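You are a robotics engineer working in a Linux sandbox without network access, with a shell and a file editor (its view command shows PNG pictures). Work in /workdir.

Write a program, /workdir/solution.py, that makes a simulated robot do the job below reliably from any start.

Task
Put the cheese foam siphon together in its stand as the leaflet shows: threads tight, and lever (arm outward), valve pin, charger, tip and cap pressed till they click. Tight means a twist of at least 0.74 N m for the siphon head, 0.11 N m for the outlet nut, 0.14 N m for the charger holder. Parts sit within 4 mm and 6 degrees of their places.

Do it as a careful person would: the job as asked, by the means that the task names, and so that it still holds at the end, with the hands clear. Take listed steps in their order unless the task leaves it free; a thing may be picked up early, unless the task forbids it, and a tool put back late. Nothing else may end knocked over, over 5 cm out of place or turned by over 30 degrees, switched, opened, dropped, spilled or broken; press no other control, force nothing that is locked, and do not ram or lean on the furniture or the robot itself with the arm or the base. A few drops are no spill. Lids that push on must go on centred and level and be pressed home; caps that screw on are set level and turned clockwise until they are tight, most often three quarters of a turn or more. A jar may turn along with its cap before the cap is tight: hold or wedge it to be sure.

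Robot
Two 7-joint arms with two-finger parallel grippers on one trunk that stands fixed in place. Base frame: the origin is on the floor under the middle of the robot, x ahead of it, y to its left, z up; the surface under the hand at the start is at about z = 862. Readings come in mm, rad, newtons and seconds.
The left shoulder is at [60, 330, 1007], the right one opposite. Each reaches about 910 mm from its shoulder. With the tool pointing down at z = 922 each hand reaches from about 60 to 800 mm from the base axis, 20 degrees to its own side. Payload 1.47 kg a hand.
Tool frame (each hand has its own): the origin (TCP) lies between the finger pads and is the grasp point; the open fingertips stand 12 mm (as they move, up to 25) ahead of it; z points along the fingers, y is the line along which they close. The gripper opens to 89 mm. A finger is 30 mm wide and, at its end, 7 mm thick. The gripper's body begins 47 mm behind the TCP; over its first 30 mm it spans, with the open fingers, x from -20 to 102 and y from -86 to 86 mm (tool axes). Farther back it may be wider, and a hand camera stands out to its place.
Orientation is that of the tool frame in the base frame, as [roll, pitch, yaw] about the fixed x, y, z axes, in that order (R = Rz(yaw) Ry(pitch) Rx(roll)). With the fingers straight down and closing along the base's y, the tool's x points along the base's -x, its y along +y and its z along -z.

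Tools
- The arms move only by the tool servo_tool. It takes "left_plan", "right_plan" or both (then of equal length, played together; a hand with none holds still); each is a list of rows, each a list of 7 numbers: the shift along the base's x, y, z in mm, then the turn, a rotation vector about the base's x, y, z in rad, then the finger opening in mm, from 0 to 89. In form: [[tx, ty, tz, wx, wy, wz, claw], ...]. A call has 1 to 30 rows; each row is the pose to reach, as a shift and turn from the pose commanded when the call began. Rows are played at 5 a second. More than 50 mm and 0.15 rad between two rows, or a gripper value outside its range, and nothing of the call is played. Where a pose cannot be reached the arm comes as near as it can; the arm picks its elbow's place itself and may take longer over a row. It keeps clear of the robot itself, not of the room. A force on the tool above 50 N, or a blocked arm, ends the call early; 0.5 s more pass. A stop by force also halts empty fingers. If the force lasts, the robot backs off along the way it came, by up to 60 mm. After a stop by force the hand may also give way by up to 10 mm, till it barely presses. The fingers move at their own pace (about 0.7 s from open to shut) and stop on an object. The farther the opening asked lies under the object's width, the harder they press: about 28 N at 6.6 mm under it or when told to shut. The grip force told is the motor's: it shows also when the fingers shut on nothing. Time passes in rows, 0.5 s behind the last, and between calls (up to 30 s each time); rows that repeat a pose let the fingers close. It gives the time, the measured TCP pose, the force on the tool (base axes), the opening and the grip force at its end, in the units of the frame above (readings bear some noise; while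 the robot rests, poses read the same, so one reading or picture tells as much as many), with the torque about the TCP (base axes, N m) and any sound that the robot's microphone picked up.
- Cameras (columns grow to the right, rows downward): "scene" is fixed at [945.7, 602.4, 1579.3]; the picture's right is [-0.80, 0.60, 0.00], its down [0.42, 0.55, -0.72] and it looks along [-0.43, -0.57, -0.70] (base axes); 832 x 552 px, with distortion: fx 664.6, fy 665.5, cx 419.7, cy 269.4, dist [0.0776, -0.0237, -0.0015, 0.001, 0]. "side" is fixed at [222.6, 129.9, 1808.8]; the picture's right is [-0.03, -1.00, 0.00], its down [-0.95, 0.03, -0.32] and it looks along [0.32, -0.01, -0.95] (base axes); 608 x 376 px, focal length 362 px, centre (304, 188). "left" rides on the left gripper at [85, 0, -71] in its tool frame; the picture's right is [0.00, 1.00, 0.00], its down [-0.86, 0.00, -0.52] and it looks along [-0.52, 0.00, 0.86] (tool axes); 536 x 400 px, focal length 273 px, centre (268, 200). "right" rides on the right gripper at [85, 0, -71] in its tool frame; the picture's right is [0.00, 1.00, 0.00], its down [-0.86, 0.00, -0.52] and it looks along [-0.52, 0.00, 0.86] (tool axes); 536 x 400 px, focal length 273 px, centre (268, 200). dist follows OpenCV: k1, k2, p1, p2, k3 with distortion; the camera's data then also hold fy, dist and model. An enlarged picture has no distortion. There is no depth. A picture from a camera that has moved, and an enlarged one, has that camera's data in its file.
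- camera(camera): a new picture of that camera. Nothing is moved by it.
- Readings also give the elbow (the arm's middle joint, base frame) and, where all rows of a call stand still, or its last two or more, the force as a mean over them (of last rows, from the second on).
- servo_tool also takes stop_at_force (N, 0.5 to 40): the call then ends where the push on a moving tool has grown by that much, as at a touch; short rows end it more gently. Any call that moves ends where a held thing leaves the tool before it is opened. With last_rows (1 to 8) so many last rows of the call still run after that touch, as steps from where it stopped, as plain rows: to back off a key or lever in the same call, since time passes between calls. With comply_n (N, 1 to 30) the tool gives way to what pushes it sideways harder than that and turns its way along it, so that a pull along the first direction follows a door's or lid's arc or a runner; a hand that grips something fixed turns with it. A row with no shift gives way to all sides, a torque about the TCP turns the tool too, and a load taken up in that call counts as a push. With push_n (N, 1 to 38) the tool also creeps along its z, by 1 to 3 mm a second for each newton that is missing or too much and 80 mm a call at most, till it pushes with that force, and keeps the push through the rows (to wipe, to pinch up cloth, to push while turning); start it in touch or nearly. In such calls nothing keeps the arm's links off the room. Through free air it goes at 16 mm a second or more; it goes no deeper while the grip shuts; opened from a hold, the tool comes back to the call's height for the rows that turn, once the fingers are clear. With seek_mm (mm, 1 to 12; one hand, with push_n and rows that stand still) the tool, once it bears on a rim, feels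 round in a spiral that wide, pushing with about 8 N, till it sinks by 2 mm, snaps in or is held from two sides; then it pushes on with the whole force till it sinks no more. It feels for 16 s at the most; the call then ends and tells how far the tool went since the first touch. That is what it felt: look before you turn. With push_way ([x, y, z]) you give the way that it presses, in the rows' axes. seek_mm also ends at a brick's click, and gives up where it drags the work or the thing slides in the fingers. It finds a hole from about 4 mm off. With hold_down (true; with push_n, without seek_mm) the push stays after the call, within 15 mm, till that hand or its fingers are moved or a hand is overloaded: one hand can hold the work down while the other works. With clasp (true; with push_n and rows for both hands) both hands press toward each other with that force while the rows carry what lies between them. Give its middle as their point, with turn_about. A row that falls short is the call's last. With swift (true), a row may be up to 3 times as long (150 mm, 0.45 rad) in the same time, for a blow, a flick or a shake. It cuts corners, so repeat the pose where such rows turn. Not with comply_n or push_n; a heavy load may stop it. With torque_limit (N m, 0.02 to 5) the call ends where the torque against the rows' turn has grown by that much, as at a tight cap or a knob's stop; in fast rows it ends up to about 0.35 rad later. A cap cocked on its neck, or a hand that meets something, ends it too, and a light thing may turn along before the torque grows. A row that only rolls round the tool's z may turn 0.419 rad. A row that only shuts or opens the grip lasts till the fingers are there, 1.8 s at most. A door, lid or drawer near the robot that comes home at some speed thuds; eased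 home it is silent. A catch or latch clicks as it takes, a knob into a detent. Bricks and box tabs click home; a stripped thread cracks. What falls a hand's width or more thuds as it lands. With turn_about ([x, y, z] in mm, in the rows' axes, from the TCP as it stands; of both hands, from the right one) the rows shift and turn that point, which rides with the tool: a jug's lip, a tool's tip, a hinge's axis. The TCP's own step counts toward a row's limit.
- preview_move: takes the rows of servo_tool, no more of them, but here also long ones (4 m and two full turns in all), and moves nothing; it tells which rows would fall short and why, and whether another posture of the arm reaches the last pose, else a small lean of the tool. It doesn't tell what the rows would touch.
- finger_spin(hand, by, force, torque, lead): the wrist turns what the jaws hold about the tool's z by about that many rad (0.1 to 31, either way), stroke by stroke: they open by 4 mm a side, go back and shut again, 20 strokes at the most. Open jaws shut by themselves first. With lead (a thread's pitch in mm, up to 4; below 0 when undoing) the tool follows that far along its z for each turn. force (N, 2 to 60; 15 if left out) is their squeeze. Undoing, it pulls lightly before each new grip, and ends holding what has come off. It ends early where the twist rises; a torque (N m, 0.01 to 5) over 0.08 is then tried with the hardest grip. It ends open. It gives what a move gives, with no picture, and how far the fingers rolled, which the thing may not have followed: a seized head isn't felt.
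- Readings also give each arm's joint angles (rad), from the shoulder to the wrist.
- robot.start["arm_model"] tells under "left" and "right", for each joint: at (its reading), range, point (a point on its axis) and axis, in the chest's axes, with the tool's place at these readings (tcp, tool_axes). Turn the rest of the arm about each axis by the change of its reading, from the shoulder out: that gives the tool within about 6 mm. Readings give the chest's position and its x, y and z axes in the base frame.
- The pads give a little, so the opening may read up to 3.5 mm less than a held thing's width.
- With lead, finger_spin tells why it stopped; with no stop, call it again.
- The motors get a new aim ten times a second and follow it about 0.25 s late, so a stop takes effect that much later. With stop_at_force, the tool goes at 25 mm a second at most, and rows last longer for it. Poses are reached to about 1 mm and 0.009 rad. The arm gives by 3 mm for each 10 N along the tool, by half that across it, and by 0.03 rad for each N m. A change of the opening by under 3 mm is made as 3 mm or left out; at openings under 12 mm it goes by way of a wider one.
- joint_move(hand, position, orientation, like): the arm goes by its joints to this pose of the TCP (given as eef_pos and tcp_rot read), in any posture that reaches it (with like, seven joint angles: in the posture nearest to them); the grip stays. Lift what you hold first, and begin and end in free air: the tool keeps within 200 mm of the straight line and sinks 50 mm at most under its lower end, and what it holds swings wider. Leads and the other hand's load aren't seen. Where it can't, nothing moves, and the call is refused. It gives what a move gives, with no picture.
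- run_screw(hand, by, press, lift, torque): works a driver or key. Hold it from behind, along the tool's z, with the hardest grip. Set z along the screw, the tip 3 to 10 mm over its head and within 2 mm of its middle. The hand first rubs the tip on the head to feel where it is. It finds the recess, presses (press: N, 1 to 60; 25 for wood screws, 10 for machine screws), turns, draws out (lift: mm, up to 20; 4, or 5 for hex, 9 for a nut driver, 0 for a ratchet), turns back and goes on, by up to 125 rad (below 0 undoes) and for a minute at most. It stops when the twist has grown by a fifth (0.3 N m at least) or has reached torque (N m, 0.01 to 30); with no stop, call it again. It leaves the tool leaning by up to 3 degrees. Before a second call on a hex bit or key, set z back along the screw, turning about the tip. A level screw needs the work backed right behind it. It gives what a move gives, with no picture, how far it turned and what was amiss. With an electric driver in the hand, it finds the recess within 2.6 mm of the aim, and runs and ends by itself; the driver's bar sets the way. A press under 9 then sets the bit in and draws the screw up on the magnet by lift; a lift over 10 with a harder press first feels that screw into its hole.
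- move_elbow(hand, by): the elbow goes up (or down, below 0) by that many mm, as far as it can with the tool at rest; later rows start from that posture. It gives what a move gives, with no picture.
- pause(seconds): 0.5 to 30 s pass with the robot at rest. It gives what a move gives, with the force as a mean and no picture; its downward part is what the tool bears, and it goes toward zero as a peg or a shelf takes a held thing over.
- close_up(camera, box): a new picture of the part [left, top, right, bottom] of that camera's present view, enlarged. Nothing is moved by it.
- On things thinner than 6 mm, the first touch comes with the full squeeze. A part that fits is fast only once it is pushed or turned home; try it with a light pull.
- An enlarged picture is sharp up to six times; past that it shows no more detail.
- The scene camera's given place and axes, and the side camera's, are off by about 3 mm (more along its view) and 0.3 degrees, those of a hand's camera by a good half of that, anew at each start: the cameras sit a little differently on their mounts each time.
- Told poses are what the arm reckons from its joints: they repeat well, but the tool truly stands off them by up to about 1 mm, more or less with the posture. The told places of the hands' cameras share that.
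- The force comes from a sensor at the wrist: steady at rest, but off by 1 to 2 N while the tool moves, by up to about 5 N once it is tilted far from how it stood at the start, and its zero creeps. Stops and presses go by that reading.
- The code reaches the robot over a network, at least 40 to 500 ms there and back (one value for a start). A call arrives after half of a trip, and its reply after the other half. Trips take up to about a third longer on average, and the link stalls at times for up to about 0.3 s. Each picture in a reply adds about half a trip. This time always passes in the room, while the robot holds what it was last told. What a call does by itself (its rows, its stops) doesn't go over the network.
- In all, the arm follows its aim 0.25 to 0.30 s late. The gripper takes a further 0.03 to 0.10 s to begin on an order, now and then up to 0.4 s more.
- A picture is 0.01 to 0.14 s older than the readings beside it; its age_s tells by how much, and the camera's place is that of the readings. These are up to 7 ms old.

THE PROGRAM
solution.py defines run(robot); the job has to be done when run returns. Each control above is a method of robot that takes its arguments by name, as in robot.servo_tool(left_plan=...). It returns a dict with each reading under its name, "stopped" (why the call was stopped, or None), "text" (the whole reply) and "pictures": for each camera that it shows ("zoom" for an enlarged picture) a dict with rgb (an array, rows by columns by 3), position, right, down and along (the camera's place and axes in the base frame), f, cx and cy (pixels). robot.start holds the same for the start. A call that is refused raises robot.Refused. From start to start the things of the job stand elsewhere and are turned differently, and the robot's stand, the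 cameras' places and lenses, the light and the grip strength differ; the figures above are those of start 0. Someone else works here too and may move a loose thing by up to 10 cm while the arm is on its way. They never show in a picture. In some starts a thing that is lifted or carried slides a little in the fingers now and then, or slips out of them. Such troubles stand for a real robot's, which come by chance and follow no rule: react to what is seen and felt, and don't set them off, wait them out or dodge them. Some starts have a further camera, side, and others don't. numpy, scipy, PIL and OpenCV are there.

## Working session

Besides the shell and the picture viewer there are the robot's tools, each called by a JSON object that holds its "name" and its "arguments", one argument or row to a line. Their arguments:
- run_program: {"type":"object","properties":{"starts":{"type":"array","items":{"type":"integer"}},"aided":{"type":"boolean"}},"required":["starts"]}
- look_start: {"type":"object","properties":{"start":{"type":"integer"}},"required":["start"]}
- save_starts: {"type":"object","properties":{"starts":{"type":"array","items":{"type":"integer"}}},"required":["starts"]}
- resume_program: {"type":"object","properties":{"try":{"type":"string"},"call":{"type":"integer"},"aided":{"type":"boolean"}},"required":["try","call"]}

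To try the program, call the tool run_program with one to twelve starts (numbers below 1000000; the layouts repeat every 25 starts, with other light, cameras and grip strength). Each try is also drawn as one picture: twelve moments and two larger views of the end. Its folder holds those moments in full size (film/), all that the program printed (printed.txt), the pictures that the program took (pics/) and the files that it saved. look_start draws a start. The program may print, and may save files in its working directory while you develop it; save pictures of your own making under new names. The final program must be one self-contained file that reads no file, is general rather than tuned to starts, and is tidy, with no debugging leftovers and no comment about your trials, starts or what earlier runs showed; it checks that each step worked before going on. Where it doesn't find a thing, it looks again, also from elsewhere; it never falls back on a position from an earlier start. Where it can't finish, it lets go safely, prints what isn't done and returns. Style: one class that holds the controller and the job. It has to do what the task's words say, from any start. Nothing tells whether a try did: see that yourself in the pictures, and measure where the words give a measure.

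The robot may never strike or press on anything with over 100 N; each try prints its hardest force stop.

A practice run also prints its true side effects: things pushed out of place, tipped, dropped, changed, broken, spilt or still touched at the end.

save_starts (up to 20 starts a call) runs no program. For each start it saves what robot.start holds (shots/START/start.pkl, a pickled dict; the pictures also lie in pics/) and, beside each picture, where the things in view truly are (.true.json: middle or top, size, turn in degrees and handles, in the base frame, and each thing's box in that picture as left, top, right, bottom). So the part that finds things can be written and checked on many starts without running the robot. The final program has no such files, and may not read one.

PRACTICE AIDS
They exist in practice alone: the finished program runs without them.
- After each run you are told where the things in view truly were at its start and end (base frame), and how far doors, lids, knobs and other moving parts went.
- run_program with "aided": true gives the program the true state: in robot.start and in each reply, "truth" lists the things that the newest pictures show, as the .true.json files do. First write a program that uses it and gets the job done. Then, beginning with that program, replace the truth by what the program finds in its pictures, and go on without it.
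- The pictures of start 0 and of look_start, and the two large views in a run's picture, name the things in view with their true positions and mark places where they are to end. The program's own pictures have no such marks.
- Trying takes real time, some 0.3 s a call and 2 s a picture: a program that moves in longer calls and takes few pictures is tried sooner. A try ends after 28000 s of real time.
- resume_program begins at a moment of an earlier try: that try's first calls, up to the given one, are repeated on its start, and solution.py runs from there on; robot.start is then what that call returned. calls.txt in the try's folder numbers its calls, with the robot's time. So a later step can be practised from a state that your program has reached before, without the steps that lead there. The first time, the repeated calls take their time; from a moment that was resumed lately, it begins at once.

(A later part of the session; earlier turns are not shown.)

```bash
cd /workdir && wc -l src/*.py && cat src/0_head.py src/1_*.py
```

```text
   279 src/0_head.py
    62 src/1_init.py
   285 src/2_plan.py
   125 src/3_see.py
   167 src/4_fit.py
   284 src/5_find.py
   220 src/6_take.py
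   210 src/7_set.py
   166 src/8_fasten.py
   116 src/9_run.py
  1914 total
"""Puts the cheese foam siphon together in its stand.

Units are mm, rad and newtons. A pose is a 4 x 4 matrix, in the base frame unless said otherwise.
A part's own frame has its origin in the middle of its foot, with z up as it sits in the siphon.
"""
import heapq
import itertools
import operator
import re

import cv2
import numpy as np
from scipy.spatial.transform import Rotation

X, Y, Z = np.eye(3)
HANDS = ("left", "right")
OTHER = {"left": "right", "right": "left"}
WORTH = operator.itemgetter("worth")

# The arm's links with all joints at zero; the left arm counts every other joint the other way round.
UPPER_ARM = np.array([52.5, 0, 293.0])
FOREARM = np.array([-77.5, 0, 342.5])
WRIST = np.array([-76.0, 0, 246.8])
JOINT_SIGNS = {"left": np.array([-1, 1, -1, 1, -1, 1, -1]), "right": np.ones(7)}
JOINT_SPARE = np.array([(0.1, -0.1), (0.1, -0.1), (0.1, -0.1), (0.9, -0.3), (0.1, -0.1), (0.6, -0.4), (0.1, -0.1)])

MAT_Z = 862.0
TABLE_Z = 850.0
MAT_HALF = np.array([187.5, 330.0])
LEAFLET_LEAN = 0.52
STAND_RADIUS = 60

# Turned shapes: (radius, height, colour of the face that begins there), from the foot's middle outward.
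PROFILES = {
    "stand": [(0, 0, "steel"), (59.7, 0, "steel"), (59.7, 7.1, "steel"), (58.6, 8.9, "steel"), (36.6, 8.9, "steel"),
              (36.6, 38, "steel"), (33.6, 38, "steel"), (32.2, 36.4, "steel"), (32.2, 9.5, "steel"), (0, 9.5, None)],
    "bottle": [(0, 0, None), (25, 0, None), (30.85, 4.8, None), (30.85, 112.4, None), (21.85, 128.3, None),
               (21.85, 145.2, "steel"), (18.75, 145.2, "steel"), (18.75, 20, "steel"), (0, 20, None)],
    "sieve": [(0, 0, None), (15, 0, "white"), (17.6, 3, "white"), (17.6, 14, "white"), (21.5, 14, "white"),
              (21.5, 18, "white"), (15, 18, "steel"), (15, 3.1, "steel"), (0, 3.1, None)],
    "gasket": [(10.4, 0, "red"), (13, 0, "red"), (14.5, 1.5, "red"), (14.5, 6, "red"), (21.4, 6, "red"),
               (21.4, 10, "red"), (10.4, 10, "red"), (10.4, 0, None)],
    "head": [(0, 15, "steel"), (22.5, 15, "steel"), (22.5, 0, "steel"), (28.8, 0, "steel"), (29.05, 4.2, "black"),
             (29.05, 23.9, "steel"), (28.95, 28.9, "steel"), (26.93, 32, "steel"), (0, 32, None)],
    "outlet": [(0, 0, None), (7.95, 0, "steel"), (7.95, 11.4, "steel"), (7.45, 11.9, "steel"), (5.3, 11.9, "steel"),
               (4.5, 11.2, "steel"), (4.5, 0, "steel"), (0, 0, None)],
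    "inlet": [(0, 0, None), (9.85, 0, "steel"), (9.85, 11.4, "steel"), (9.27, 11.9, "steel"), (5.6, 11.9, "steel"),
              (4.8, 11.2, "steel"), (4.8, 0, "steel"), (0, 0, None)],
    "peg": [(0, 0, None), (3, 0, "steel"), (3, 6, "steel"), (2, 7, "steel"), (0, 7, None)],
    "lever": [(0, 8, "black"), (3.9, 8, "black"), (3.9, 0, "black"), (7, 0, "black"), (7, 9.1, "black"),
              (6, 10.1, "black"), (0, 10.1, None)],
    "stub": [(0, 0, "black"), (4, 0, "black"), (4, 6.5, None)],
    "bend": [(4, 0, "black"), (4, 3, None)],
    "arm": [(0, 0, "black"), (4, 0, "black"), (4, 19, None)],
    "pin": [(0, 0, "brass"), (2.8, 0, "brass"), (3.85, 1, "brass"), (3.85, 4, None), (3.85, 5.9, "brass"),
            (3.85, 24.1, None), (3.85, 26, "brass"), (3.85, 29, "brass"), (2.8, 30, "brass"), (0, 30, None)],
    "nut": [(0, 33, "black"), (8.9, 33, "black"), (8.9, 0, "black"), (11.6, 0, "black"), (11.6, 34.1, "black"),
            (10.6, 36, "black"), (4.8, 36, "black"), (4.8, 43, "black"), (3.8, 44, "black"), (0, 44, None)],
    "charger": [(0, 0, "blue"), (3.1, 0, "blue"), (4.1, 0.9, "blue"), (4.1, 12.7, "blue"), (7.8, 20, "blue"),
                (8.9, 25, "blue"), (8.9, 56.8, "blue"), (6.8, 62.9, "blue"), (0, 65.2, None)],
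    "holder": [(0, 70, "black"), (11.5, 70, "black"), (11.5, 0, "steel"), (13.5, 0, "steel"),
               (13.5, 44.1, "black"), (13.8, 72, "steel"), (13.3, 74.3, "steel"), (11, 77, "steel"), (0, 77, None)],
    "tip": [(0, 8, None), (5.3, 8, None), (5.3, 0.8, None), (6.1, 0, "white"), (9.5, 0, "white"), (9.5, 16, "white"),
            (6, 22, "white"), (5, 31, "white"), (4, 33, "white"), (0, 33, None)],
    "cap": [(0, 10, None), (5.8, 10, None), (5.8, 0, "yellow"), (9, 0, "yellow"), (9, 15, "yellow"),
            (7, 18, "yellow"), (0, 18, None)],
    "siphon": [(0, 0, None), (60, 0, None), (60, 9, None), (31, 9, None), (31, 250, None), (0, 250, None)],
    "post": [(0, 0, None), (7.5, 0, "blue"), (7.5, 19, "blue"), (3, 19, "blue"), (3, 27, "blue"), (0, 27, None)],
}
OUTLET = np.array([-17.0, 0, 32])
INLET = np.array([15.0, 0, 32])
PEG = np.array([-3.0, -21, 32])
ARM_END = np.array([28.1, 0, -18.1])
ARM_SLANT = -0.335

# Things that are more than one turned shape: (profile, where its foot is, its turn about y).
COMPOUNDS = {
    "head": [("head", (0, 0, 0), 0), ("outlet", OUTLET, 0), ("inlet", INLET, 0), ("peg", PEG, 0)],
    "bosses": [("outlet", OUTLET, 0), ("inlet", INLET, 0), ("peg", PEG, 0)],
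    "lever": [("lever", (0, 0, 0), 0), ("stub", (8.5, 0, 6), 1.66), ("bend", (20.2, 0, 3.2), -0.96),
              ("arm", ARM_END, ARM_SLANT)],
    "tower": [("stand", (0, 0, 0), 0), ("bottle", (0, 0, 8), 0)],
    "block": [("post", (60, 6, 4), 0)],
    "leaflet": [],
}
# Square shapes: (lowest corner, highest corner, colour).
BOXES = {
    "block": [((-85, -29, 0), (85, 29, 4), "blue"), ((-85, -16, 4), (25, 28, 14), "blue")],
    "leaflet": [((0, -210, 1), (3, 210, 305), "paper")],
}
# Colours against the mat's, as logarithms of lightness, green and warmth: (usual value, usual spread).
SHADES = np.float32([(1 / 3, 1 / 3, 1 / 3), (-0.5, 1, -0.5), (1, 0, -1)])
COLOURS = {
    "steel": ((-0.5, -0.10, 0.0), (2.0, 0.06, 0.2)), "white": ((0.3, -0.09, 0.04), (1.0, 0.055, 0.15)),
    "black": ((-1.6, -0.07, -0.02), (1.0, 0.075, 0.25)), "red": ((-0.7, -0.56, 1.08), (1.5, 0.35, 0.7)),
    "brass": ((-0.8, 0.28, 1.05), (1.5, 0.35, 0.75)), "yellow": ((-0.4, 0.38, 1.4), (1.5, 0.45, 0.9)),
    "blue": ((-0.7, -0.08, -0.8), (1.5, 0.25, 0.5)), "paper": ((0.2, -0.07, 0.08), (1.2, 0.1, 0.25)),
}
# The edges of these things show less clearly than those of the others.
FAINT = ("stand", "tower", "bottle", "head", "pin", "nut", "holder", "block", "leaflet")
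# Where a camera looks over the mat from: (along the mat's x, to the hand's own side, height).
OVERLOOKS = ((0, 165, 380), (110, 230, 320), (-100, 230, 320), (110, 0, 320), (-100, 0, 320))
SURE, LIKELY, POSSIBLE = 0.8, 0.64, 0.44
FACETS = 48
STANDING = ("stand", "bottle", "sieve", "gasket", "head", "cap", "block", "tower")
PARTS = ("stand", "bottle", "sieve", "gasket", "head", "lever", "pin", "nut", "charger", "holder", "tip", "cap")
SEARCH_ORDER = ("stand", "block", "bottle", "head", "sieve", "gasket", "holder", "charger", "cap", "pin", "nut", "tip",
                "lever")

# Where a part is taken: (height of the spot on its axis, width there, how far the fingertips reach past the spot,
# how far the spot may lie off the pads' middle, the height that has to stay bare to set the part in).
# With no bare height, the lying part is taken by its two ends, only to be laid elsewhere.
HANDLES = {
    "stand": [(26, 73.4, 11, 4, 10)], "bottle": [(85, 61.7, 12, 6, 45), (138, 43.7, 7, 7, 45)],
    "sieve": [(16, 43, 5, 9, 0)], "gasket": [(8, 43, 5, 9, -8)], "head": [(16, 58, 11, 4, -2)],
    "lever": [(5, 8, 4, 10, -99), (5, 10.1, 6, 7, None)], "pin": [(22, 7.7, 4, 8, 13.3), (15, 30, 4, 7, None)],
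    "nut": [(26, 23.2, 8, 7, 13.5), (22, 44, 8, 7, None)],
    "charger": [(46, 17.8, 8, 7, 22), (28, 17.8, 8, 7, 22), (32.6, 65.2, 8, 7, None)],
    "holder": [(56, 27.4, 9, 7, 40), (28, 27.4, 9, 7, 40), (38.5, 77, 9, 7, None)],
    "tip": [(10.5, 19, 7, 7, 1.2), (16.5, 33, 7, 7, None)], "cap": [(10, 18, 6, 7, -4)],
}
WIDTHS = {name: handles[0][1] for name, handles in HANDLES.items()}
# Where a part goes: (the part that bears it, its place and turn on that, how deep the two engage).
SEATS = {
    "bottle": ("stand", 8 * Z, 0, 30), "sieve": ("bottle", 131 * Z, 0, 14), "gasket": ("sieve", 12 * Z, 0, 6),
    "head": ("bottle", 133 * Z, 0, 19), "lever": ("head", PEG, -np.pi / 2, 7), "pin": ("head", OUTLET, 0, 12),
    "nut": ("head", OUTLET, 0, 30), "charger": ("head", INLET, 0, 12), "holder": ("head", INLET, 0, 65),
    "tip": ("nut", 36 * Z, 0, 8), "cap": ("tip", 23 * Z, 0, 10),
}
SQUASHED = {"gasket": 28}
CLICKING = ("lever", "pin", "charger", "tip", "cap")
EASY_REACH = 520
EASY_PICK = 6.0
STROKE = -3.6
CROWN = {"head": 14, "nut": 20, "holder": 54}
TIGHT = {"head": 0.74, "nut": 0.11, "holder": 0.14}


def unit(v):
    return v / (np.linalg.norm(v, axis=-1, keepdims=True) + 1e-12)


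def dot(a, b):
    return np.sum(a * b, axis=-1)


def size(v):
    return np.linalg.norm(v, axis=-1)


def heading(azimuth, elevation=0.0):
    azimuth, elevation = np.broadcast_arrays(azimuth, elevation)
    return np.stack([np.cos(azimuth) * np.cos(elevation), np.sin(azimuth) * np.cos(elevation), np.sin(elevation)], -1)


def bearing(v):
    return np.arctan2(v[..., 1], v[..., 0])


def wrap(angle):
    return (angle + np.pi) % (2 * np.pi) - np.pi


def circle(count):
    return np.arange(count) * 2 * np.pi / count


def grid(*axes):
    return [a.ravel() for a in np.meshgrid(*axes, indexing="ij")]


def evenly(weights, count):
    """Indices of so many samples, spread by their weights."""
    shares = np.sort(np.arange(count) * 0.618034 % 1)
    return np.searchsorted(np.cumsum(weights), shares * weights.sum())[:count * (len(weights) > 0)]


def shift(*v):
    """The pose(s) of a plain shift, given as one vector or as x, y and z."""
    v = np.asarray(v[0]) if len(v) == 1 else np.stack(np.broadcast_arrays(*v), -1)
    pose = np.tile(np.eye(4), v.shape[:-1] + (1, 1))
    pose[..., :3, 3] = v
    return pose


def turn(axis, angle=1.0):
    """The pose(s) of a plain turn by the rotation vector axis * angle."""
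    vector = np.asarray(angle, float)[..., None] * axis
    pose = np.tile(np.eye(4), vector.shape[:-1] + (1, 1))
    pose[..., :3, :3] = Rotation.from_rotvec(vector.reshape(-1, 3)).as_matrix().reshape(vector.shape + (3,))
    return pose


def inverse(pose):
    return np.linalg.inv(pose)


def place(pose):
    return pose[..., :3, 3]


def axis(pose, i=2):
    return pose[..., :3, i]


def carry(pose, points):
    """Points given in the pose's frame, in the frame around it."""
    return points @ np.swapaxes(pose[..., :3, :3], -1, -2) + (place(pose)[..., None, :] if np.ndim(points) > 1
                                                             else place(pose))


def twist(start, end):
    """The rotation vector that turns one pose's axes into another's."""
    return Rotation.from_matrix((end @ inverse(start))[:3, :3]).as_rotvec()


def angles(pose):
    """Roll, pitch and yaw of a pose."""
    yaw = bearing(axis(pose, 0))
    rest = turn(Z, -yaw) @ pose
    return [float(np.arctan2(-rest[1, 2], rest[1, 1])), float(np.arctan2(-rest[2, 0], rest[0, 0])), float(yaw)]


def tip_ahead(opening):
    """How far the fingertips stand ahead of the TCP at this opening."""
    return np.sqrt(55.0 ** 2 - (opening / 2 - 9) ** 2) - 30.0


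def hand_boxes(opening):
    """Boxes round the half of the hand on the tool's +y side, as (lowest corner, highest corner)."""
    y, z = opening / 2, tip_ahead(opening)
    return np.array([
        [(-15.5, y, z - 38), (15.5, y + 6.5, z)], [(-8.5, y, z - 45), (8.5, y + 13, z - 11.5)],
        [(-14, y + 1, z - 52), (14, y + 22, z - 38)], [(-14, y + 2, z - 75), (14, y + 38, z - 52)],
        [(-12, 0, -98), (12, y + 46, -48)], [(-26, 0, -82), (26, 57, -44)], [(-42, 0, -165), (42, 62, -78)],
        [(-62, 0, -124), (-35, 22, -74)], [(67, 0, -106), (114, 17, -55)], [(38, 0, -135), (85, 10, -80)]])


def box_distance(points, boxes):
    """Signed distance of each point (rows) to each box (columns)."""
    gap = np.maximum(boxes[:, 0] - points[:, None], points[:, None] - boxes[:, 1])
    return size(np.maximum(gap, 0)) + np.minimum(gap.max(-1), 0)


def box_corners(boxes):
    return np.array([corner for box in boxes for corner in itertools.product(*zip(box[0], box[1]))], float)


def boxes_cut(points, eye, boxes):
    """Whether the line from each point to the eye passes through one of the boxes."""
    way = (eye - points + 1e-9)[:, None, None]
    reach = (boxes - points[:, None, None]) / way
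    enter, leave = reach.min(2).max(-1), reach.max(2).min(-1)
    return (np.maximum(enter, 0.002) < np.minimum(leave, 1)).any(1)


def profile_cut(points, eye, profile):
    """Whether the line from each point to the eye passes through a face of the turned shape."""
    corners = np.array([corner[:2] for corner in profile], float)
    sides = np.diff(corners, axis=0)
    outward, upward = (unit(sides)[:, ::-1] * (1, -1)).T
    start, way = points[:, None], unit(eye - points)[:, None]
    level = outward * corners[:-1, 0] + upward * (corners[:-1, 1] - start[..., 2])
    a = outward ** 2 * dot(way[..., :2], way[..., :2]) - (upward * way[..., 2]) ** 2 + 1e-12
    b = outward ** 2 * dot(start[..., :2], way[..., :2]) + upward * way[..., 2] * level
    c = outward ** 2 * dot(start[..., :2], start[..., :2]) - level ** 2
    far = (np.multiply.outer((1, -1), np.sqrt(np.maximum(b ** 2 - a * c, 0))) - b) / a
    hits = start + far[..., None] * way
    off = np.stack([size(hits[..., :2]), hits[..., 2]], -1) - corners[:-1]
    on_face = size(off - np.clip(dot(off, sides) / dot(sides, sides), 0, 1)[..., None] * sides) < 0.01
    return (on_face & (far > 0)).any((0, 2))


def displaced(pose, middle, change):
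    """The pose after a shift (first three numbers) and a turn (last three) about a point of its own."""
    pivot = carry(pose, middle)
    return shift(pivot + change[:3]) @ turn(change[3:]) @ shift(-pivot) @ pose


class SiphonAssembler:
    """The controller of both arms and their cameras, and the job itself."""

    def __init__(self, robot):
        self.robot = robot
        self.state = dict(robot.start)
        model = robot.start["arm_model"]
        self.shoulder = {h: np.add(robot.start["chest position"], model[h]["point"][0]) for h in HANDS}
        self.limits = {h: np.array(model[h]["range"]) for h in HANDS}
        self.claw = {h: 89.0 for h in HANDS}
        self.aimed = {h: place(self.tool(h)) for h in HANDS}
        self.held = {h: None for h in HANDS}      # (part, its pose in the tool frame)
        self.poses = {}                           # of the things that are not in a hand
        self.built = []                           # the parts that sit in the siphon
        self.done = []                            # those of them that are fast and checked
        self.clicks = 0
        self.mat = None
        self.site = None                          # where the stand is to be
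        self.lane = []                            # points on its way there, while it isn't there yet
        self.lenses = dict(robot.start["pictures"])
        self.mount = {h: inverse(self.tool(h)) @ self.camera_pose(self.lenses[h]) for h in HANDS}
        self.mount_error = {h: np.zeros(3) for h in HANDS}
        self.mat_colour = {}
        self.cache = {}

    # ------------------------------------------------------------------ readings and plain moves

    def command(self, control, **arguments):
        reply = getattr(self.robot, control)(**arguments)
        self.state.update(reply)
        self.clicks += bool(re.search("heard:.*(snap|click)", reply["text"]))
        return reply

    def tool(self, hand):
        pose = shift(self.state[hand + "_eef_pos"])
        pose[:3, :3] = Rotation.from_euler("xyz", self.state[hand + "_tcp_rot"]).as_matrix()
        return pose

    def joints(self, hand):
        return np.array(self.state[hand + "_joint angles"])

    def opening(self, hand):
        return float(np.clip(self.state[hand + "_gripper_width"], 0, 89))

    def force(self, hand):
        return np.array(self.state[hand + "_contact_force"])

    def nudge(self, hand, by=(0, 0, 0), rotation=(0, 0, 0), claw=None, pace=30.0, swing=0.14, rest=0, **options):
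        """Shift and turn the tool along a straight line, by pace mm and swing rad a row at most."""
        if claw is not None:
            self.claw[hand] = float(np.clip(claw, 0, 89))
        count = int(np.clip(np.ceil(max(size(by) / pace, size(rotation) / swing)), 1, 30 - rest))
        rows = [[float(v) for v in np.r_[by, rotation] * min(i + 1, count) / count] + [self.claw[hand]]
                for i in range(count + rest)]
        reply = self.command("servo_tool", **{hand + "_plan": rows}, **options)
        self.aimed[hand] = place(self.tool(hand)) if reply["stopped"] else self.aimed[hand] + by
        return reply

    def slide(self, hand, goal, **options):
        now = self.tool(hand)
        return self.nudge(hand, place(goal) - place(now), twist(now, goal), **options)
```

```bash
cd /workdir && cat src/2_*.py
```

```text
    # ------------------------------------------------------------------ postures, clearance and paths

    def links(self, hand, joints):
        """The tool's pose and the places of elbow and wrist at these joint angles."""
        q = np.moveaxis(joints * JOINT_SIGNS[hand], -1, 0)
        elbow = shift(self.shoulder[hand]) @ turn(Z, q[0]) @ turn(Y, q[1]) @ turn(Z, q[2]) @ shift(UPPER_ARM)
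        wrist = elbow @ turn(Y, q[3]) @ shift(FOREARM)
        return wrist @ turn(Z, q[4]) @ turn(Y, q[5]) @ shift(WRIST) @ turn(Z, q[6] + np.pi), place(elbow), place(wrist)

    def posture(self, hand, tools, swing, flip):
        """Joint angles for the tool poses with the elbow swung so far, and their strain (inf: out of reach)."""
        upper, fore = size(UPPER_ARM), size(FOREARM)
        kinks = np.arctan2(UPPER_ARM[0], UPPER_ARM[2]), np.arctan2(-FOREARM[0], FOREARM[2])
        z = axis(tools)
        back = place(tools) - WRIST[2] * z - self.shoulder[hand]
        x6 = flip * unit(np.cross(np.cross(back - upper * Z, z), z))
        for _ in range(9):
            wrist = back - WRIST[0] * x6
            span, out = size(wrist)[..., None], unit(wrist)
            along = np.clip((upper ** 2 - fore ** 2 + span ** 2) / (2 * span), -upper, upper)
            up = unit(Z - out * out[..., 2:])
            bend = np.cos(swing) * up + np.sin(swing) * np.cross(out, up)
            elbow = along * out + np.sqrt(upper ** 2 - along ** 2) * bend
            y4, lower = np.cross(bend, out), unit(wrist - elbow)
            z4 = np.cos(kinks[1]) * lower + np.sin(kinks[1]) * np.cross(y4, lower)
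            y6 = flip * unit(np.cross(z4, z))
            unsettled = size(np.cross(y6, z) - x6)
            x6 = unit(0.3 * x6 + np.cross(y6, z))
        x4 = np.cross(y4, z4)
        q4 = sum(kinks) + np.arccos(np.clip(dot(unit(elbow), lower), -1, 1))
        x3 = np.cos(q4)[..., None] * x4 + np.sin(q4)[..., None] * z4
        z3 = np.cross(x3, y4)
        side = np.where(x3[..., 2] > 0, -1, 1)
        q = np.stack([bearing(side[..., None] * z3), side * np.arccos(np.clip(z3[..., 2], -1, 1)),
                      np.arctan2(side * y4[..., 2], -side * x3[..., 2]), q4,
                      np.arctan2(-dot(y6, x4), dot(y6, y4)), np.arctan2(dot(np.cross(z4, z), y6), dot(z4, z)),
                      np.arctan2(-dot(axis(tools, 0), y6), -dot(axis(tools, 0), x6))], -1) * JOINT_SIGNS[hand]
        spare = np.minimum(q - self.limits[hand][:, 0], self.limits[hand][:, 1] - q).min(-1)
        span = span[..., 0]
        strain = (0.5 * swing ** 2 + 4 * np.maximum(0.5 - spare, 0) + 4 * np.maximum(0.6 - abs(q[..., 5]), 0)
                  + np.maximum(span - 600, 0) / 25 + np.maximum(280 - span, 0) / 50
                  + 2 * np.maximum(q[..., 5] - 2.3, 0) + (q[..., 5] < 0) + 5 * np.maximum(-q[..., 5] - 0.7, 0)
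                  + np.maximum(160 - size(wrist[..., :2]), 0) / 50
                  + np.maximum(-np.sign(self.shoulder[hand][1]) * wrist[..., 1] - wrist[..., 0] - 30, 0) / 80)
        good = (unsettled < 0.02) & (spare > 0.12) & (span < 638) & (span > 210) & (abs(q[..., 5]) > 0.25)
        return q, np.where(good & (q[..., 5] < 2.7) & (elbow[..., 2] > 40), strain, np.inf)

    def balls(self, name):
        """Balls (x, y, z, radius) that fill a thing out, in its own frame."""
        if ("balls", name) not in self.cache:
            found = []
            for profile, local in self.pieces(name):
                for (r0, z0, _), (r1, z1, _) in zip(PROFILES[profile], PROFILES[profile][1:]):
                    if z1 <= z0:
                        continue
                    ball = min(r0, r1, (z1 - z0) / 2 + 0.5, 14)
                    for share in np.linspace(0, 1, 1 + int((z1 - z0) / max(ball, 3))):
                        height = z0 + ball - 0.5 + share * (z1 - z0 - 2 * ball + 1)
                        ring = np.interp(height, (z0, z1), (r0, r1)) - ball
                        points = ring * heading(circle(1 + int(2 * np.pi * ring / max(ball, 8)))) + height * Z
                        found += [(*p, ball) for p in carry(local, points)]
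            for low, high, _ in BOXES.get(name, []):
                step, ball = (16, 12) if name == "leaflet" else (7, 2)
                spans = [np.linspace(a + ball, b - ball, 1 + int((b - a) / step)) for a, b in zip(low, high)]
                found += [(*p, ball) for p in itertools.product(*spans)]
            self.cache["balls", name] = np.array(found)
        return self.cache["balls", name]

    def balls_at(self, name, pose):
        balls = self.balls(name)
        return np.c_[carry(pose, balls[:, :3]), balls[:, 3]]

    def arm_balls(self, hand, joints):
        """The tool's pose, and the middles and radii of balls round wrist, forearm and upper arm."""
        tool, elbow, wrist = self.links(hand, joints)
        middles = [place(tool) - 190 * axis(tool), place(tool) - 245 * axis(tool)]
        middles += [wrist + share * (elbow - wrist) for share in (0, 0.2, 0.4, 0.6, 0.8, 1)]
        middles += [(elbow + self.shoulder[hand]) / 2]
        return tool, np.stack(middles, -2), np.array([50, 60, 80, 75, 75, 80, 85, 85, 80])

    def obstacles(self, hand, ignore=()):
        """Balls round all that this hand has to keep clear of."""
        found = [self.balls_at(name, pose) for name, pose in self.poses.items() if name not in ignore]
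        found.append([(*(self.shoulder[h] - drop * Z), 75) for h in HANDS for drop in (0, 70, 140)])
        other = OTHER[hand]
        if other not in ignore:
            tool, middles, radii = self.arm_balls(other, self.joints(other))
            points = np.concatenate([np.column_stack(grid(*np.linspace(*box, 3).T))
                                     for box in hand_boxes(self.opening(other))])
            points = carry(tool, np.r_[points, points * (1, -1, 1)])
            found += [np.c_[middles, radii], np.c_[points, np.full(len(points), 4)],
                      [(*carry(tool, -115 * Z), 55)]]
            if self.held[other]:
                found.append(self.balls_at(self.held[other][0], tool @ self.held[other][1]))
        return np.concatenate(found)

    def floor(self, points):
        """The height of mat or table under the points."""
        return np.where(self.mat_margin(points) > -2, MAT_Z, TABLE_Z)

    def mat_margin(self, points):
        """How far inside the mat's edge the points lie."""
        return (MAT_HALF - abs((points - place(self.mat)) @ self.mat[:3, :2])).min(-1)

    def hand_clearance(self, tools, opening, obstacles, load=None):
        """The room between the hand, with its load, and the obstacles or the table, up to 40 mm."""
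        boxes = hand_boxes(opening)
        if load:
            balls = self.balls_at(*load)
            balls[:, 1] = abs(balls[:, 1])
            low, high = (balls[:, :3] - balls[:, 3:]).min(0), (balls[:, :3] + balls[:, 3:]).max(0)
            boxes = np.r_[boxes, [[low, high]]]
        corners = carry(tools, np.r_[box_corners(boxes), box_corners(boxes) * (1, -1, 1)])
        fingertips = np.arange(corners.shape[1]) % (8 * len(boxes)) < 16
        room = np.minimum((corners[..., 2] - self.floor(corners) + 9 * fingertips).min(-1) - 1, 40)
        low, high = corners.min((0, 1)), corners.max((0, 1))
        obstacles = obstacles[box_distance(obstacles[:, :3], np.array([[low, high]]))[:, 0] < obstacles[:, 3] + 40]
        local = carry(inverse(tools), obstacles[:, :3])
        local[..., 1] = abs(local[..., 1])
        outside = np.maximum(boxes[:, 0].min(0) - local, local - boxes[:, 1].max(0)).max(-1)
        which, ball = np.nonzero(outside < obstacles[:, 3] + 40)
        np.minimum.at(room, which, box_distance(local[which, ball], boxes).min(1) - obstacles[ball, 3])
        return room

    def arm_clearance(self, hand, joints, obstacles):
        """The room between the arm's links and the obstacles or the table."""
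        _, middles, radii = self.arm_balls(hand, joints)
        middles, radii = middles[:, :-1], radii[:-1]
        coarse = obstacles[(obstacles[:, 3] > 20) | (np.arange(len(obstacles)) % 5 == 0)]
        squares = dot(middles, middles)[..., None] - 2 * middles @ coarse[:, :3].T + dot(coarse[:, :3], coarse[:, :3])
        gaps = np.minimum((np.sqrt(abs(squares)) - coarse[:, 3]).min(-1), middles[..., 2] - MAT_Z)
        return (gaps - radii).min(-1)

    def rank(self, hand, routes, costs=0.0, opening=None, ignore=(), room=8.0, load=None, keep=250):
        """Rate routes (short runs of tool poses); returns (cost, index, first joint angles), best first."""
        routes = routes[:, None] if routes.ndim == 3 else routes
        opening = self.opening(hand) if opening is None else opening
        solved = [self.posture(hand, routes, swing, flip) for swing in (0, -0.35, 0.35, -0.7, 0.7) for flip in (1, -1)]
        joints, strain = (np.stack(column, 1) for column in zip(*solved))
        cost = strain.max(-1) + np.reshape(costs, (-1, 1)) + 0.12 * size(joints[:, :, 0] - self.joints(hand))
        cost[abs(np.diff(joints[..., 3:], axis=2)).max((2, 3), initial=0) > 1.3] = np.inf
        order = np.argsort(cost.min(1))[:np.isfinite(cost.min(1)).sum()]
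        obstacles = self.obstacles(hand, ignore)
        ranked = []
        for first in range(0, len(order), keep):
            batch = order[first:first + keep]
            if ranked and cost[batch[0]].min() > min(ranked)[0]:
                break
            gaps = np.min([self.hand_clearance(tools, opening, obstacles, load)
                           for tools in routes[batch].swapaxes(0, 1)], 0)
            route, style = np.nonzero(np.isfinite(cost[batch]) & (gaps > room)[:, None])
            if len(route):
                chosen = joints[batch[route], style]
                arm = self.arm_clearance(hand, chosen.reshape(-1, 7), obstacles).reshape(len(route), -1).min(1)
                total = (cost[batch[route], style] + 1.5 * np.exp((room - gaps[route]) / (3 + abs(room)))
                         + np.exp(-np.maximum(arm, 0) / 15))
                ranked += [(c, i, tuple(q)) for c, i, q, gap in zip(total, batch[route], chosen[:, 0], arm) if gap > 3]
        return sorted(ranked)

    def foresee(self, hand, routes, ignore=(), **options):
        """Rate routes as they will be once the other hand is out of the way."""
        return self.rank(hand, routes, ignore=(*ignore, OTHER[hand]), **options)

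    def effort(self, hand, routes, **options):
        return min(self.foresee(hand, routes, **options), default=[np.inf])[0]

    def clearance(self, hand, joints, obstacles):
        """The room round hand, load and arm at each set of joint angles."""
        return np.minimum(self.hand_clearance(self.links(hand, joints)[0], self.opening(hand), obstacles, self.held[hand]),
                          self.arm_clearance(hand, joints, obstacles) + 12)

    def leg_cost(self, hand, start, end, obstacles):
        """The cost of a straight move of the joints; inf where it comes too near to something."""
        path = np.linspace(start, end, 4 + int(abs(end - start).sum() / 0.09))
        points = place(self.links(hand, path)[0])
        gaps = self.clearance(hand, path, obstacles)
        needed = np.minimum(np.minimum(gaps[0] - 2 + 0.15 * size(points - points[0]),
                                       gaps[-1] - 2 + 0.15 * size(points - points[-1])), 22)
        if (gaps < needed).any() or points[:, 0].min() < min(150, *points[[0, -1], 0]) - 1:
            return np.inf
        astray = max(-self.mat_margin(points).min(), 0) / (30 if self.held[hand] else 1000)
        return 0.6 + abs(end - start).max() + astray

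    def detours(self, hand, start, goal, extra):
        """Joint angles that a way from start to goal may pass through: the obvious ones and so many random ones."""
        nodes, random = [], np.random.default_rng(extra)
        for joints in (start, goal, (start + goal) / 2):
            tool = self.links(hand, joints)[0]
            inward = unit((self.shoulder[hand] - place(tool)) * (1, 1, 0))
            high = max(MAT_Z + 320 - tool[2, 3], 110) * Z
            steps = [70 * Z, -80 * axis(tool), high / 2 + 40 * Z, high, high + 120 * inward, 50 * Z + 130 * inward]
            steps += list(random.normal(40 * Z, 80, (extra // 4, 3)))
            nodes += [self.follow(hand, joints, step) for step in steps]
        for one, two in random.choice(nodes, (extra, 2)):
            mixed = one + random.random(7) * (two - one) + random.normal(0, 0.3, 7)
            nodes.append(np.clip(mixed, *(self.limits[hand] + JOINT_SPARE).T))
        return nodes

    def find_path(self, hand, goal, extra):
        """Joint angles to pass through on a clear way to the goal's, or None."""
        nodes = [self.joints(hand), goal] + self.detours(hand, self.joints(hand), goal, extra)
        obstacles = self.obstacles(hand)
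        gaps = self.clearance(hand, np.array(nodes), obstacles)
        nodes = [node for i, node in enumerate(nodes) if i < 2 or gaps[i] > 18 and abs(node[5]) > 0.25]
        queue, settled = [(0.0, 0.0, True, [0])], set()
        while queue:
            _, cost, checked, path = heapq.heappop(queue)
            if path[-1] in settled:
                continue
            here = nodes[path[-1]]
            if not checked:
                cost += self.leg_cost(hand, nodes[path[-2]], here, obstacles)
                if np.isfinite(cost):
                    heapq.heappush(queue, (cost + abs(nodes[1] - here).max(), cost, True, path))
                continue
            if path[-1] == 1:
                return [nodes[i] for i in path[1:]]
            settled.add(path[-1])
            for i, node in enumerate(nodes):
                guess = cost + 0.6 + abs(node - here).max() + abs(nodes[1] - node).max()
                heapq.heappush(queue, (guess, cost, False, path + [i]))
        return None

    def follow(self, hand, joints, step):
        """Joint angles near to the given ones that shift the tool by about this step."""
        goal = shift(step) @ self.links(hand, joints)[0]
        low, high = (self.limits[hand] + JOINT_SPARE).T
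        for _ in range(8):
            tools = self.links(hand, joints + np.r_[np.zeros((1, 7)), 1e-4 * np.eye(7)])[0]
            misses = np.c_[(place(goal) - place(tools)) / 150,
                           Rotation.from_matrix(goal[:3, :3] @ tools[:, :3, :3].swapaxes(1, 2)).as_rotvec()]
            slopes = (misses[0] - misses[1:]) / 1e-4
            change = slopes @ np.linalg.solve(slopes.T @ slopes + 0.03 * np.eye(6), misses[0])
            joints = np.clip(joints + change / max(1, abs(change).max() / 0.3), low, high)
        return joints

    def swing(self, hand, joints):
        """Move the joints straight to these angles, in parts where the tool's way bends much; tells if they got there."""
        path = np.linspace(self.joints(hand), joints, 13)
        tools = self.links(hand, path)[0]
        points = place(tools)
        if (size(points - np.linspace(points[0], points[-1], len(path))).max() > 150
                or points[:, 2].min() < points[[0, -1], 2].min() - 35):
            between = max(path[[6, 5, 7, 4, 8]], key=lambda angles: min(abs(angles[5]), 0.3))
            return self.swing(hand, between) and self.swing(hand, joints)
        try:
            reply = self.command("joint_move", hand=hand, position=points[-1].tolist(), like=joints.tolist(),
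                                 orientation=angles(tools[-1]))
        except self.robot.Refused:
            if abs(joints - path[0]).max() > 0.8:
                return False
            reply = self.slide(hand, tools[-1], pace=10, stop_at_force=8)
        self.aimed[hand] = place(self.tool(hand))
        return (not reply["stopped"] and size(place(self.tool(hand)) - points[-1]) < 10
                and abs(self.joints(hand) - joints)[3:].max() < 0.6)

    def reach(self, hand, routes, costs=0.0, **options):
        """Go on a clear way to the first pose of the best route that can be reached; returns its index, or None."""
        ranked = self.rank(hand, routes, costs, **options)
        for choice, extra in ((0, 0), (2, 0), (0, 40), (6, 0), (1, 44), (15, 48), (40, 52), (90, 56), (0, 100)):
            if choice < len(ranked):
                path = self.find_path(hand, np.array(ranked[choice][2]), extra)
                if path and all(self.swing(hand, joints) for joints in path):
                    return ranked[choice][1]
        return None

    def park(self, hand, insist=True):
        """Take the hand out to its own side, clear of the work; if need be, the other hand makes way for it."""
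        side = np.sign(self.shoulder[hand][1])
        angle, radius, lean = grid(side * np.array([0.2, 0.5, 0.8]), (300, 350), (0, 0.5))
        spots = self.shoulder[hand] + radius[:, None] * heading(angle) + 150 * Z
        if size(spots - place(self.tool(hand))).min() < 20:
            return
        tools = shift(spots) @ turn(Z, angle) @ turn(Y, -lean) @ turn(X, np.pi)
        if self.reach(hand, tools, abs(angle - 0.5 * side), load=self.held[hand]) is None and insist:
            self.park(OTHER[hand], False)
            self.park(hand, False)

    def bring(self, routes, opening, **options):
        """Bring the hand that suits them better to the best of the routes; returns the hand and what reach returns."""
        hand = min(HANDS, key=lambda hand: self.effort(hand, routes, opening=opening, **options))
        self.park(OTHER[hand])
        self.nudge(hand, claw=opening)
        return hand, self.reach(hand, routes, **options)
```

```bash
cd /workdir && cat src/6_*.py
```

```text
    # ------------------------------------------------------------------ taking and setting down

    def grips(self, name, pose):
        """The ways to take a thing that has this pose: tool poses, widths, costs, and kinds (below 0: can't set it in)."""
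        found = []
        pitch, side, share, spin = grid(np.arange(-7, 8), np.arange(-2, 3), (1, 0.6), circle(36))
        lean = pitch * np.pi / 12
        for handle, (height, width, deepest, aside, bare) in enumerate(HANDLES[name]):
            shaft = pose @ shift(height * Z)
            if bare is None:
                shaft = shaft @ turn(Z, bearing(shaft[2])) @ turn(X, np.pi / 2)
            elif name == "lever":
                shaft = pose @ shift(ARM_END) @ turn(Y, ARM_SLANT) @ shift(height * Z)
            level = 0 if abs(shaft[2, 2]) > 0.95 else bearing(shaft[2])
            offset = np.choose(side + 2, (-12.5, -aside, 0, aside, 12.5))
            frames = shaft @ turn(Z, level + spin) @ turn(Y, lean) @ turn(X, np.pi) @ shift(offset, 0, 0)
            corners = carry(frames, np.array([(x, y * (width / 2 + 9), 0) for x in (-15.5, 15.5) for y in (-1, 1)]))
            room = (corners[..., 2] - self.floor(corners) - 0.7).min(-1) / np.maximum(-frames[:, 2, 2], 0.01)
            depth = np.minimum(room, deepest) * share
            lowest = height - depth * np.cos(lean) - offset * np.sin(lean) - 16 * abs(np.sin(lean))
            cost = 2 * (1 - depth / deepest) + 0.15 * abs(side) ** 3 + 2 * (bare is None) + np.maximum(2.5 - depth, 0)
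            usable = (depth > 1.2) & (frames[:, 2, 2] < 0.01)
            setting = (bare is not None and lowest >= bare) & (abs(side) < 2) & (depth > 0.35 * deepest)
            if name == "bottle":
                usable &= lowest > 124 if handle else abs(pitch) > 3
            elif name in STANDING:
                cost += 1.5 * abs(lean) * abs(pose[2, 2])
            elif bare is None:
                usable &= (abs(pose[2, 2]) < 0.5) & (abs(np.cos(spin)) > 0.85)
                usable &= (name != "lever") | (carry(inverse(pose), place(frames))[:, 0] < 1)
            elif name == "lever":
                usable &= abs(pitch) > 2
                setting &= (side * pitch > 0) & (abs(pitch) > 4) & (abs(np.sin(2 * (level + spin))) < 0.6)
                cost += 0.5 * abs(abs(pitch) - 6) + (side * pitch <= 0)
            found.append((frames @ shift(0, 0, depth - tip_ahead(width)), width + 0 * cost, np.where(usable, cost, np.inf),
                          np.where(setting, 1, -1) * (75 * handle + 5 * (pitch + 7) + side + 3)))
        return [np.concatenate(column) for column in zip(*found)]

    def seat(self, name):
        parent, spot, angle, _ = SEATS[name]
        return self.poses[parent] @ shift(spot) @ turn(Z, angle)

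    def ways_in(self, name, within):
        """Routes that bring a part, held so, down onto its seat, and the options to rate them with."""
        seat = self.seat(name)
        spins = turn(Z, bearing(axis(seat, 0)) + circle(24))
        routes = shift(0, 0, (SEATS[name][3] + 40, 0)) @ (shift(place(seat)) @ spins @ inverse(within))[:, None]
        beneath = [other for other in self.built if size(place(self.poses[other] - seat)[:2]) < 5]
        return routes, {"opening": WIDTHS[name] + 8, "room": 0.5, "ignore": (name, SEATS[name][0], *beneath)}

    def gaps(self, spots, name, pose):
        """How far each spot (rows) is from each ball (columns) of a thing, seen from above, and the balls' heights."""
        balls = self.balls_at(name, pose)
        return size(spots[:, None, :2] - balls[:, :2]) - balls[:, 3], balls[:, 2] - MAT_Z

    def spans(self, spots):
        """How far the spots are from the nearer and from the farther shoulder."""
        return np.sort([size((spots - self.shoulder[hand])[:, :2]) for hand in HANDS], 0)

    def free_spots(self, name):
        """A few roomy spots for a thing within easy reach, and their costs."""
        reach = min(self.extent(name)[1], 45)
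        spots = self.mat_spots(15, -55)
        things = [thing for thing in {**self.poses, "siphon": shift(self.site)}.items() if thing[0] != name]
        things += [("stand", shift(point)) for point in self.lane[1::2]]
        gaps, heights = (np.hstack(column) for column in zip(*(self.gaps(spots, *thing) for thing in things)))
        near, far = self.spans(spots)
        costs = (4 * np.exp((reach - gaps) / (15 + 0.4 * np.minimum(heights, 140))).max(1)
                 + 20 * (gaps.min(1) < reach + 8) + (np.maximum(far - 600, 0) + abs(np.clip(near, 330, 520) - near)) / 80)
        chosen = []
        for i in np.argsort(costs):
            if len(chosen) < 5 and all(size(spots[i] - spots[chosen]) > 55):
                chosen.append(i)
        return spots[chosen], costs[chosen]

    def ways_down(self, name, within):
        """Routes that lay a thing, held so, on a free spot of the mat, and the options to rate them with."""
        spots, costs = self.free_spots(name)
        if name != "lever":
            within = within @ turn(Z, bearing(within[1]) + np.array([0.5, -0.5]) * np.pi)
        lying = np.array(self.rests(name)[::24]) @ inverse(within)
        spot, spin, side = grid(range(len(spots)), circle(12), (0, 1))
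        tools = shift(spots[spot]) @ turn(Z, spin) @ lying[side]
        return shift(0, 0, (50, 0)) @ tools[:, None], {
            "costs": costs[spot], "opening": WIDTHS[name] + 11, "room": 2, "ignore": (name,)}

    def plan_pick(self, name, onward):
        """The best way to take a loose thing, counting the onward routes: (cost, hand, grip, gap to the fingers)."""
        pose = self.poses[name]
        tools, widths, costs, kinds = self.grips(name, pose)
        allowed = np.isfinite(costs) & ((kinds > 0) | (onward == self.ways_down))
        best, later = (np.inf, None, None, None), {}
        for (gap, room, extra), width, hand in itertools.product(((16, 1.5, 0), (7, 0.5, 1.5), (6, -2.5, 6)),
                                                                 np.unique(widths), HANDS):
            chosen = np.flatnonzero(allowed & (widths == width) & (costs + extra < best[0]))
            if not len(chosen):
                continue
            routes, opening = tools[chosen, None] @ shift(0, 0, (-55, -20, 0)), min(width + gap, 89)
            for cost, i, _ in self.foresee(hand, routes, (name,), costs=costs[chosen] + extra, opening=opening,
                                           room=room):
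                if cost > best[0]:
                    break
                key = hand, kinds[chosen[i]]
                if key not in later:
                    ways, options = onward(name, inverse(tools[chosen[i]]) @ pose)
                    later[key] = self.effort(hand, ways, **options)
                if cost + later[key] < best[0]:
                    best = cost + later[key], hand, chosen[i], gap
        return best

    def pick(self, name, hand, index, gap):
        """Take a loose part by the planned grip; tells whether the hand has it."""
        tools, widths, _, _ = self.grips(name, self.poses[name])
        goal, width = tools[index], widths[index]
        self.park(OTHER[hand])
        self.nudge(hand, claw=width + gap)
        if self.reach(hand, (goal @ shift(0, 0, (-55, 0)))[None], ignore=(name,), room=-4) is None:
            return False
        if not self.look_again(hand, name, self.poses[name]):
            del self.poses[name]
            return False
        tools, _, costs, _ = self.grips(name, self.poses[name])
        if size(place(tools[index] - goal)) > 12 or size(twist(goal, tools[index])) > 0.35 or costs[index] > 99:
            return False
        goal = tools[index]
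        for back, pace in ((25, 5), (3, 5), (0, 1.5)):
            if self.slide(hand, goal @ shift(0, 0, -back), pace=pace, stop_at_force=6)["stopped"]:
                break
        if size(place(self.tool(hand) - goal)) < 3:
            self.nudge(hand, claw=SQUASHED.get(name, 0))
        if abs(self.opening(hand) - SQUASHED.get(name, width) + 1) < 3:
            self.held[hand] = name, inverse(self.tool(hand)) @ self.poses.pop(name)
            self.nudge(hand, 14 * Z if name == "stand" else 60 * unit(2 * Z - axis(goal)), pace=10)
            if self.holds(hand):
                return True
        self.nudge(hand, claw=width + gap)
        self.nudge(hand, -55 * axis(goal))
        return False

    def holds(self, hand):
        """Whether the hand still has its part; a lost part is forgotten."""
        if self.opening(hand) < 3 or self.state[hand + "_grasp_force"] < 1:
            self.held[hand] = None
        return bool(self.held[hand])

    def let_go(self, hand, back=45, slip=(0, 0, 0)):
        """Stop pushing, open the fingers a little, slip them off that way if one is given, and draw the hand back."""
        if size(place(self.tool(hand)) - self.aimed[hand]) > 2:
            self.nudge(hand, place(self.tool(hand)) - self.aimed[hand], pace=4)
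        tool, width = self.tool(hand), self.opening(hand)
        if self.held[hand]:
            name, within = self.held[hand]
            self.poses[name], self.held[hand], width = tool @ within, None, max(width, WIDTHS[name])
        if np.any(slip):
            self.nudge(hand, claw=width + 6)
            self.nudge(hand, slip, pace=4, stop_at_force=4)
        self.nudge(hand, claw=width + 11)
        self.nudge(hand, -back * axis(tool), pace=15)

    def put_down(self, hand):
        """Lay what the hand holds on a free spot, turned so that it is easy to take again; tells whether it did."""
        name, within = self.held[hand]
        routes, options = self.ways_down(name, within)
        self.park(OTHER[hand])
        if name == PARTS[len(self.built)]:
            costs = np.full(len(routes), np.inf)
            for _, index, _ in list({plan[1]: plan for plan in self.rank(hand, routes, **options)}.values())[:16]:
                self.poses[name] = routes[index, -1] @ within
                costs[index] = min(self.plan_pick(name, self.ways_in)[0], 50)
                del self.poses[name]
                if costs[index] < EASY_PICK / 2:
                    break
            options["costs"] = costs
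        index = self.reach(hand, routes, **options)
        if index is None or not self.holds(hand):
            return False
        self.slide(hand, shift(8 * Z) @ routes[index, -1], pace=5, stop_at_force=4)
        self.slide(hand, shift(-3 * Z) @ routes[index, -1], pace=1.5, stop_at_force=3)
        self.let_go(hand)
        self.poses[name] = routes[index, -1] @ within
        return True

    def relay(self, name):
        """Move a loose thing to a free spot; tells whether it did."""
        for _ in range(6):
            if any(self.held.values()) or not self.locate(name):
                return False
            cost, hand, index, gap = self.plan_pick(name, self.ways_down)
            if hand is None:
                return False
            if self.pick(name, hand, index, gap) and self.put_down(hand):
                return True
        return False

    def make_room(self, name):
        """Move the nearest loose part away from a thing; tells whether it did."""
        gaps = {other: self.gaps(self.middle(name)[None], other, self.poses[other])[0].min()
                for other in PARTS[1:] if other in self.poses and other not in (name, *self.built)}
        return any(self.relay(other) for other in sorted(gaps, key=gaps.get)
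                   if gaps[other] < self.extent(name)[1] + (70 if other == "bottle" else 25))

    def fetch(self, name):
        """Get a part into a hand, by a grip that can set it in; returns the hand, or None."""
        moves = 0
        for _ in range(9):
            if any(self.held.values()) or not self.locate(name):
                return None
            cost, hand, index, gap = self.plan_pick(name, self.ways_in)
            if (moves < 4 and cost > EASY_PICK * (1 + moves)
                    and (self.relay(name) or hand is None and name in self.poses and self.make_room(name))):
                moves += 1
                continue
            if hand is None or name not in self.poses:
                return None
            if name == "lever":
                self.face(hand, inverse(self.grips(name, self.poses[name])[0][index]) @ self.poses[name])
            if self.pick(name, hand, index, gap):
                return hand
        return None
```

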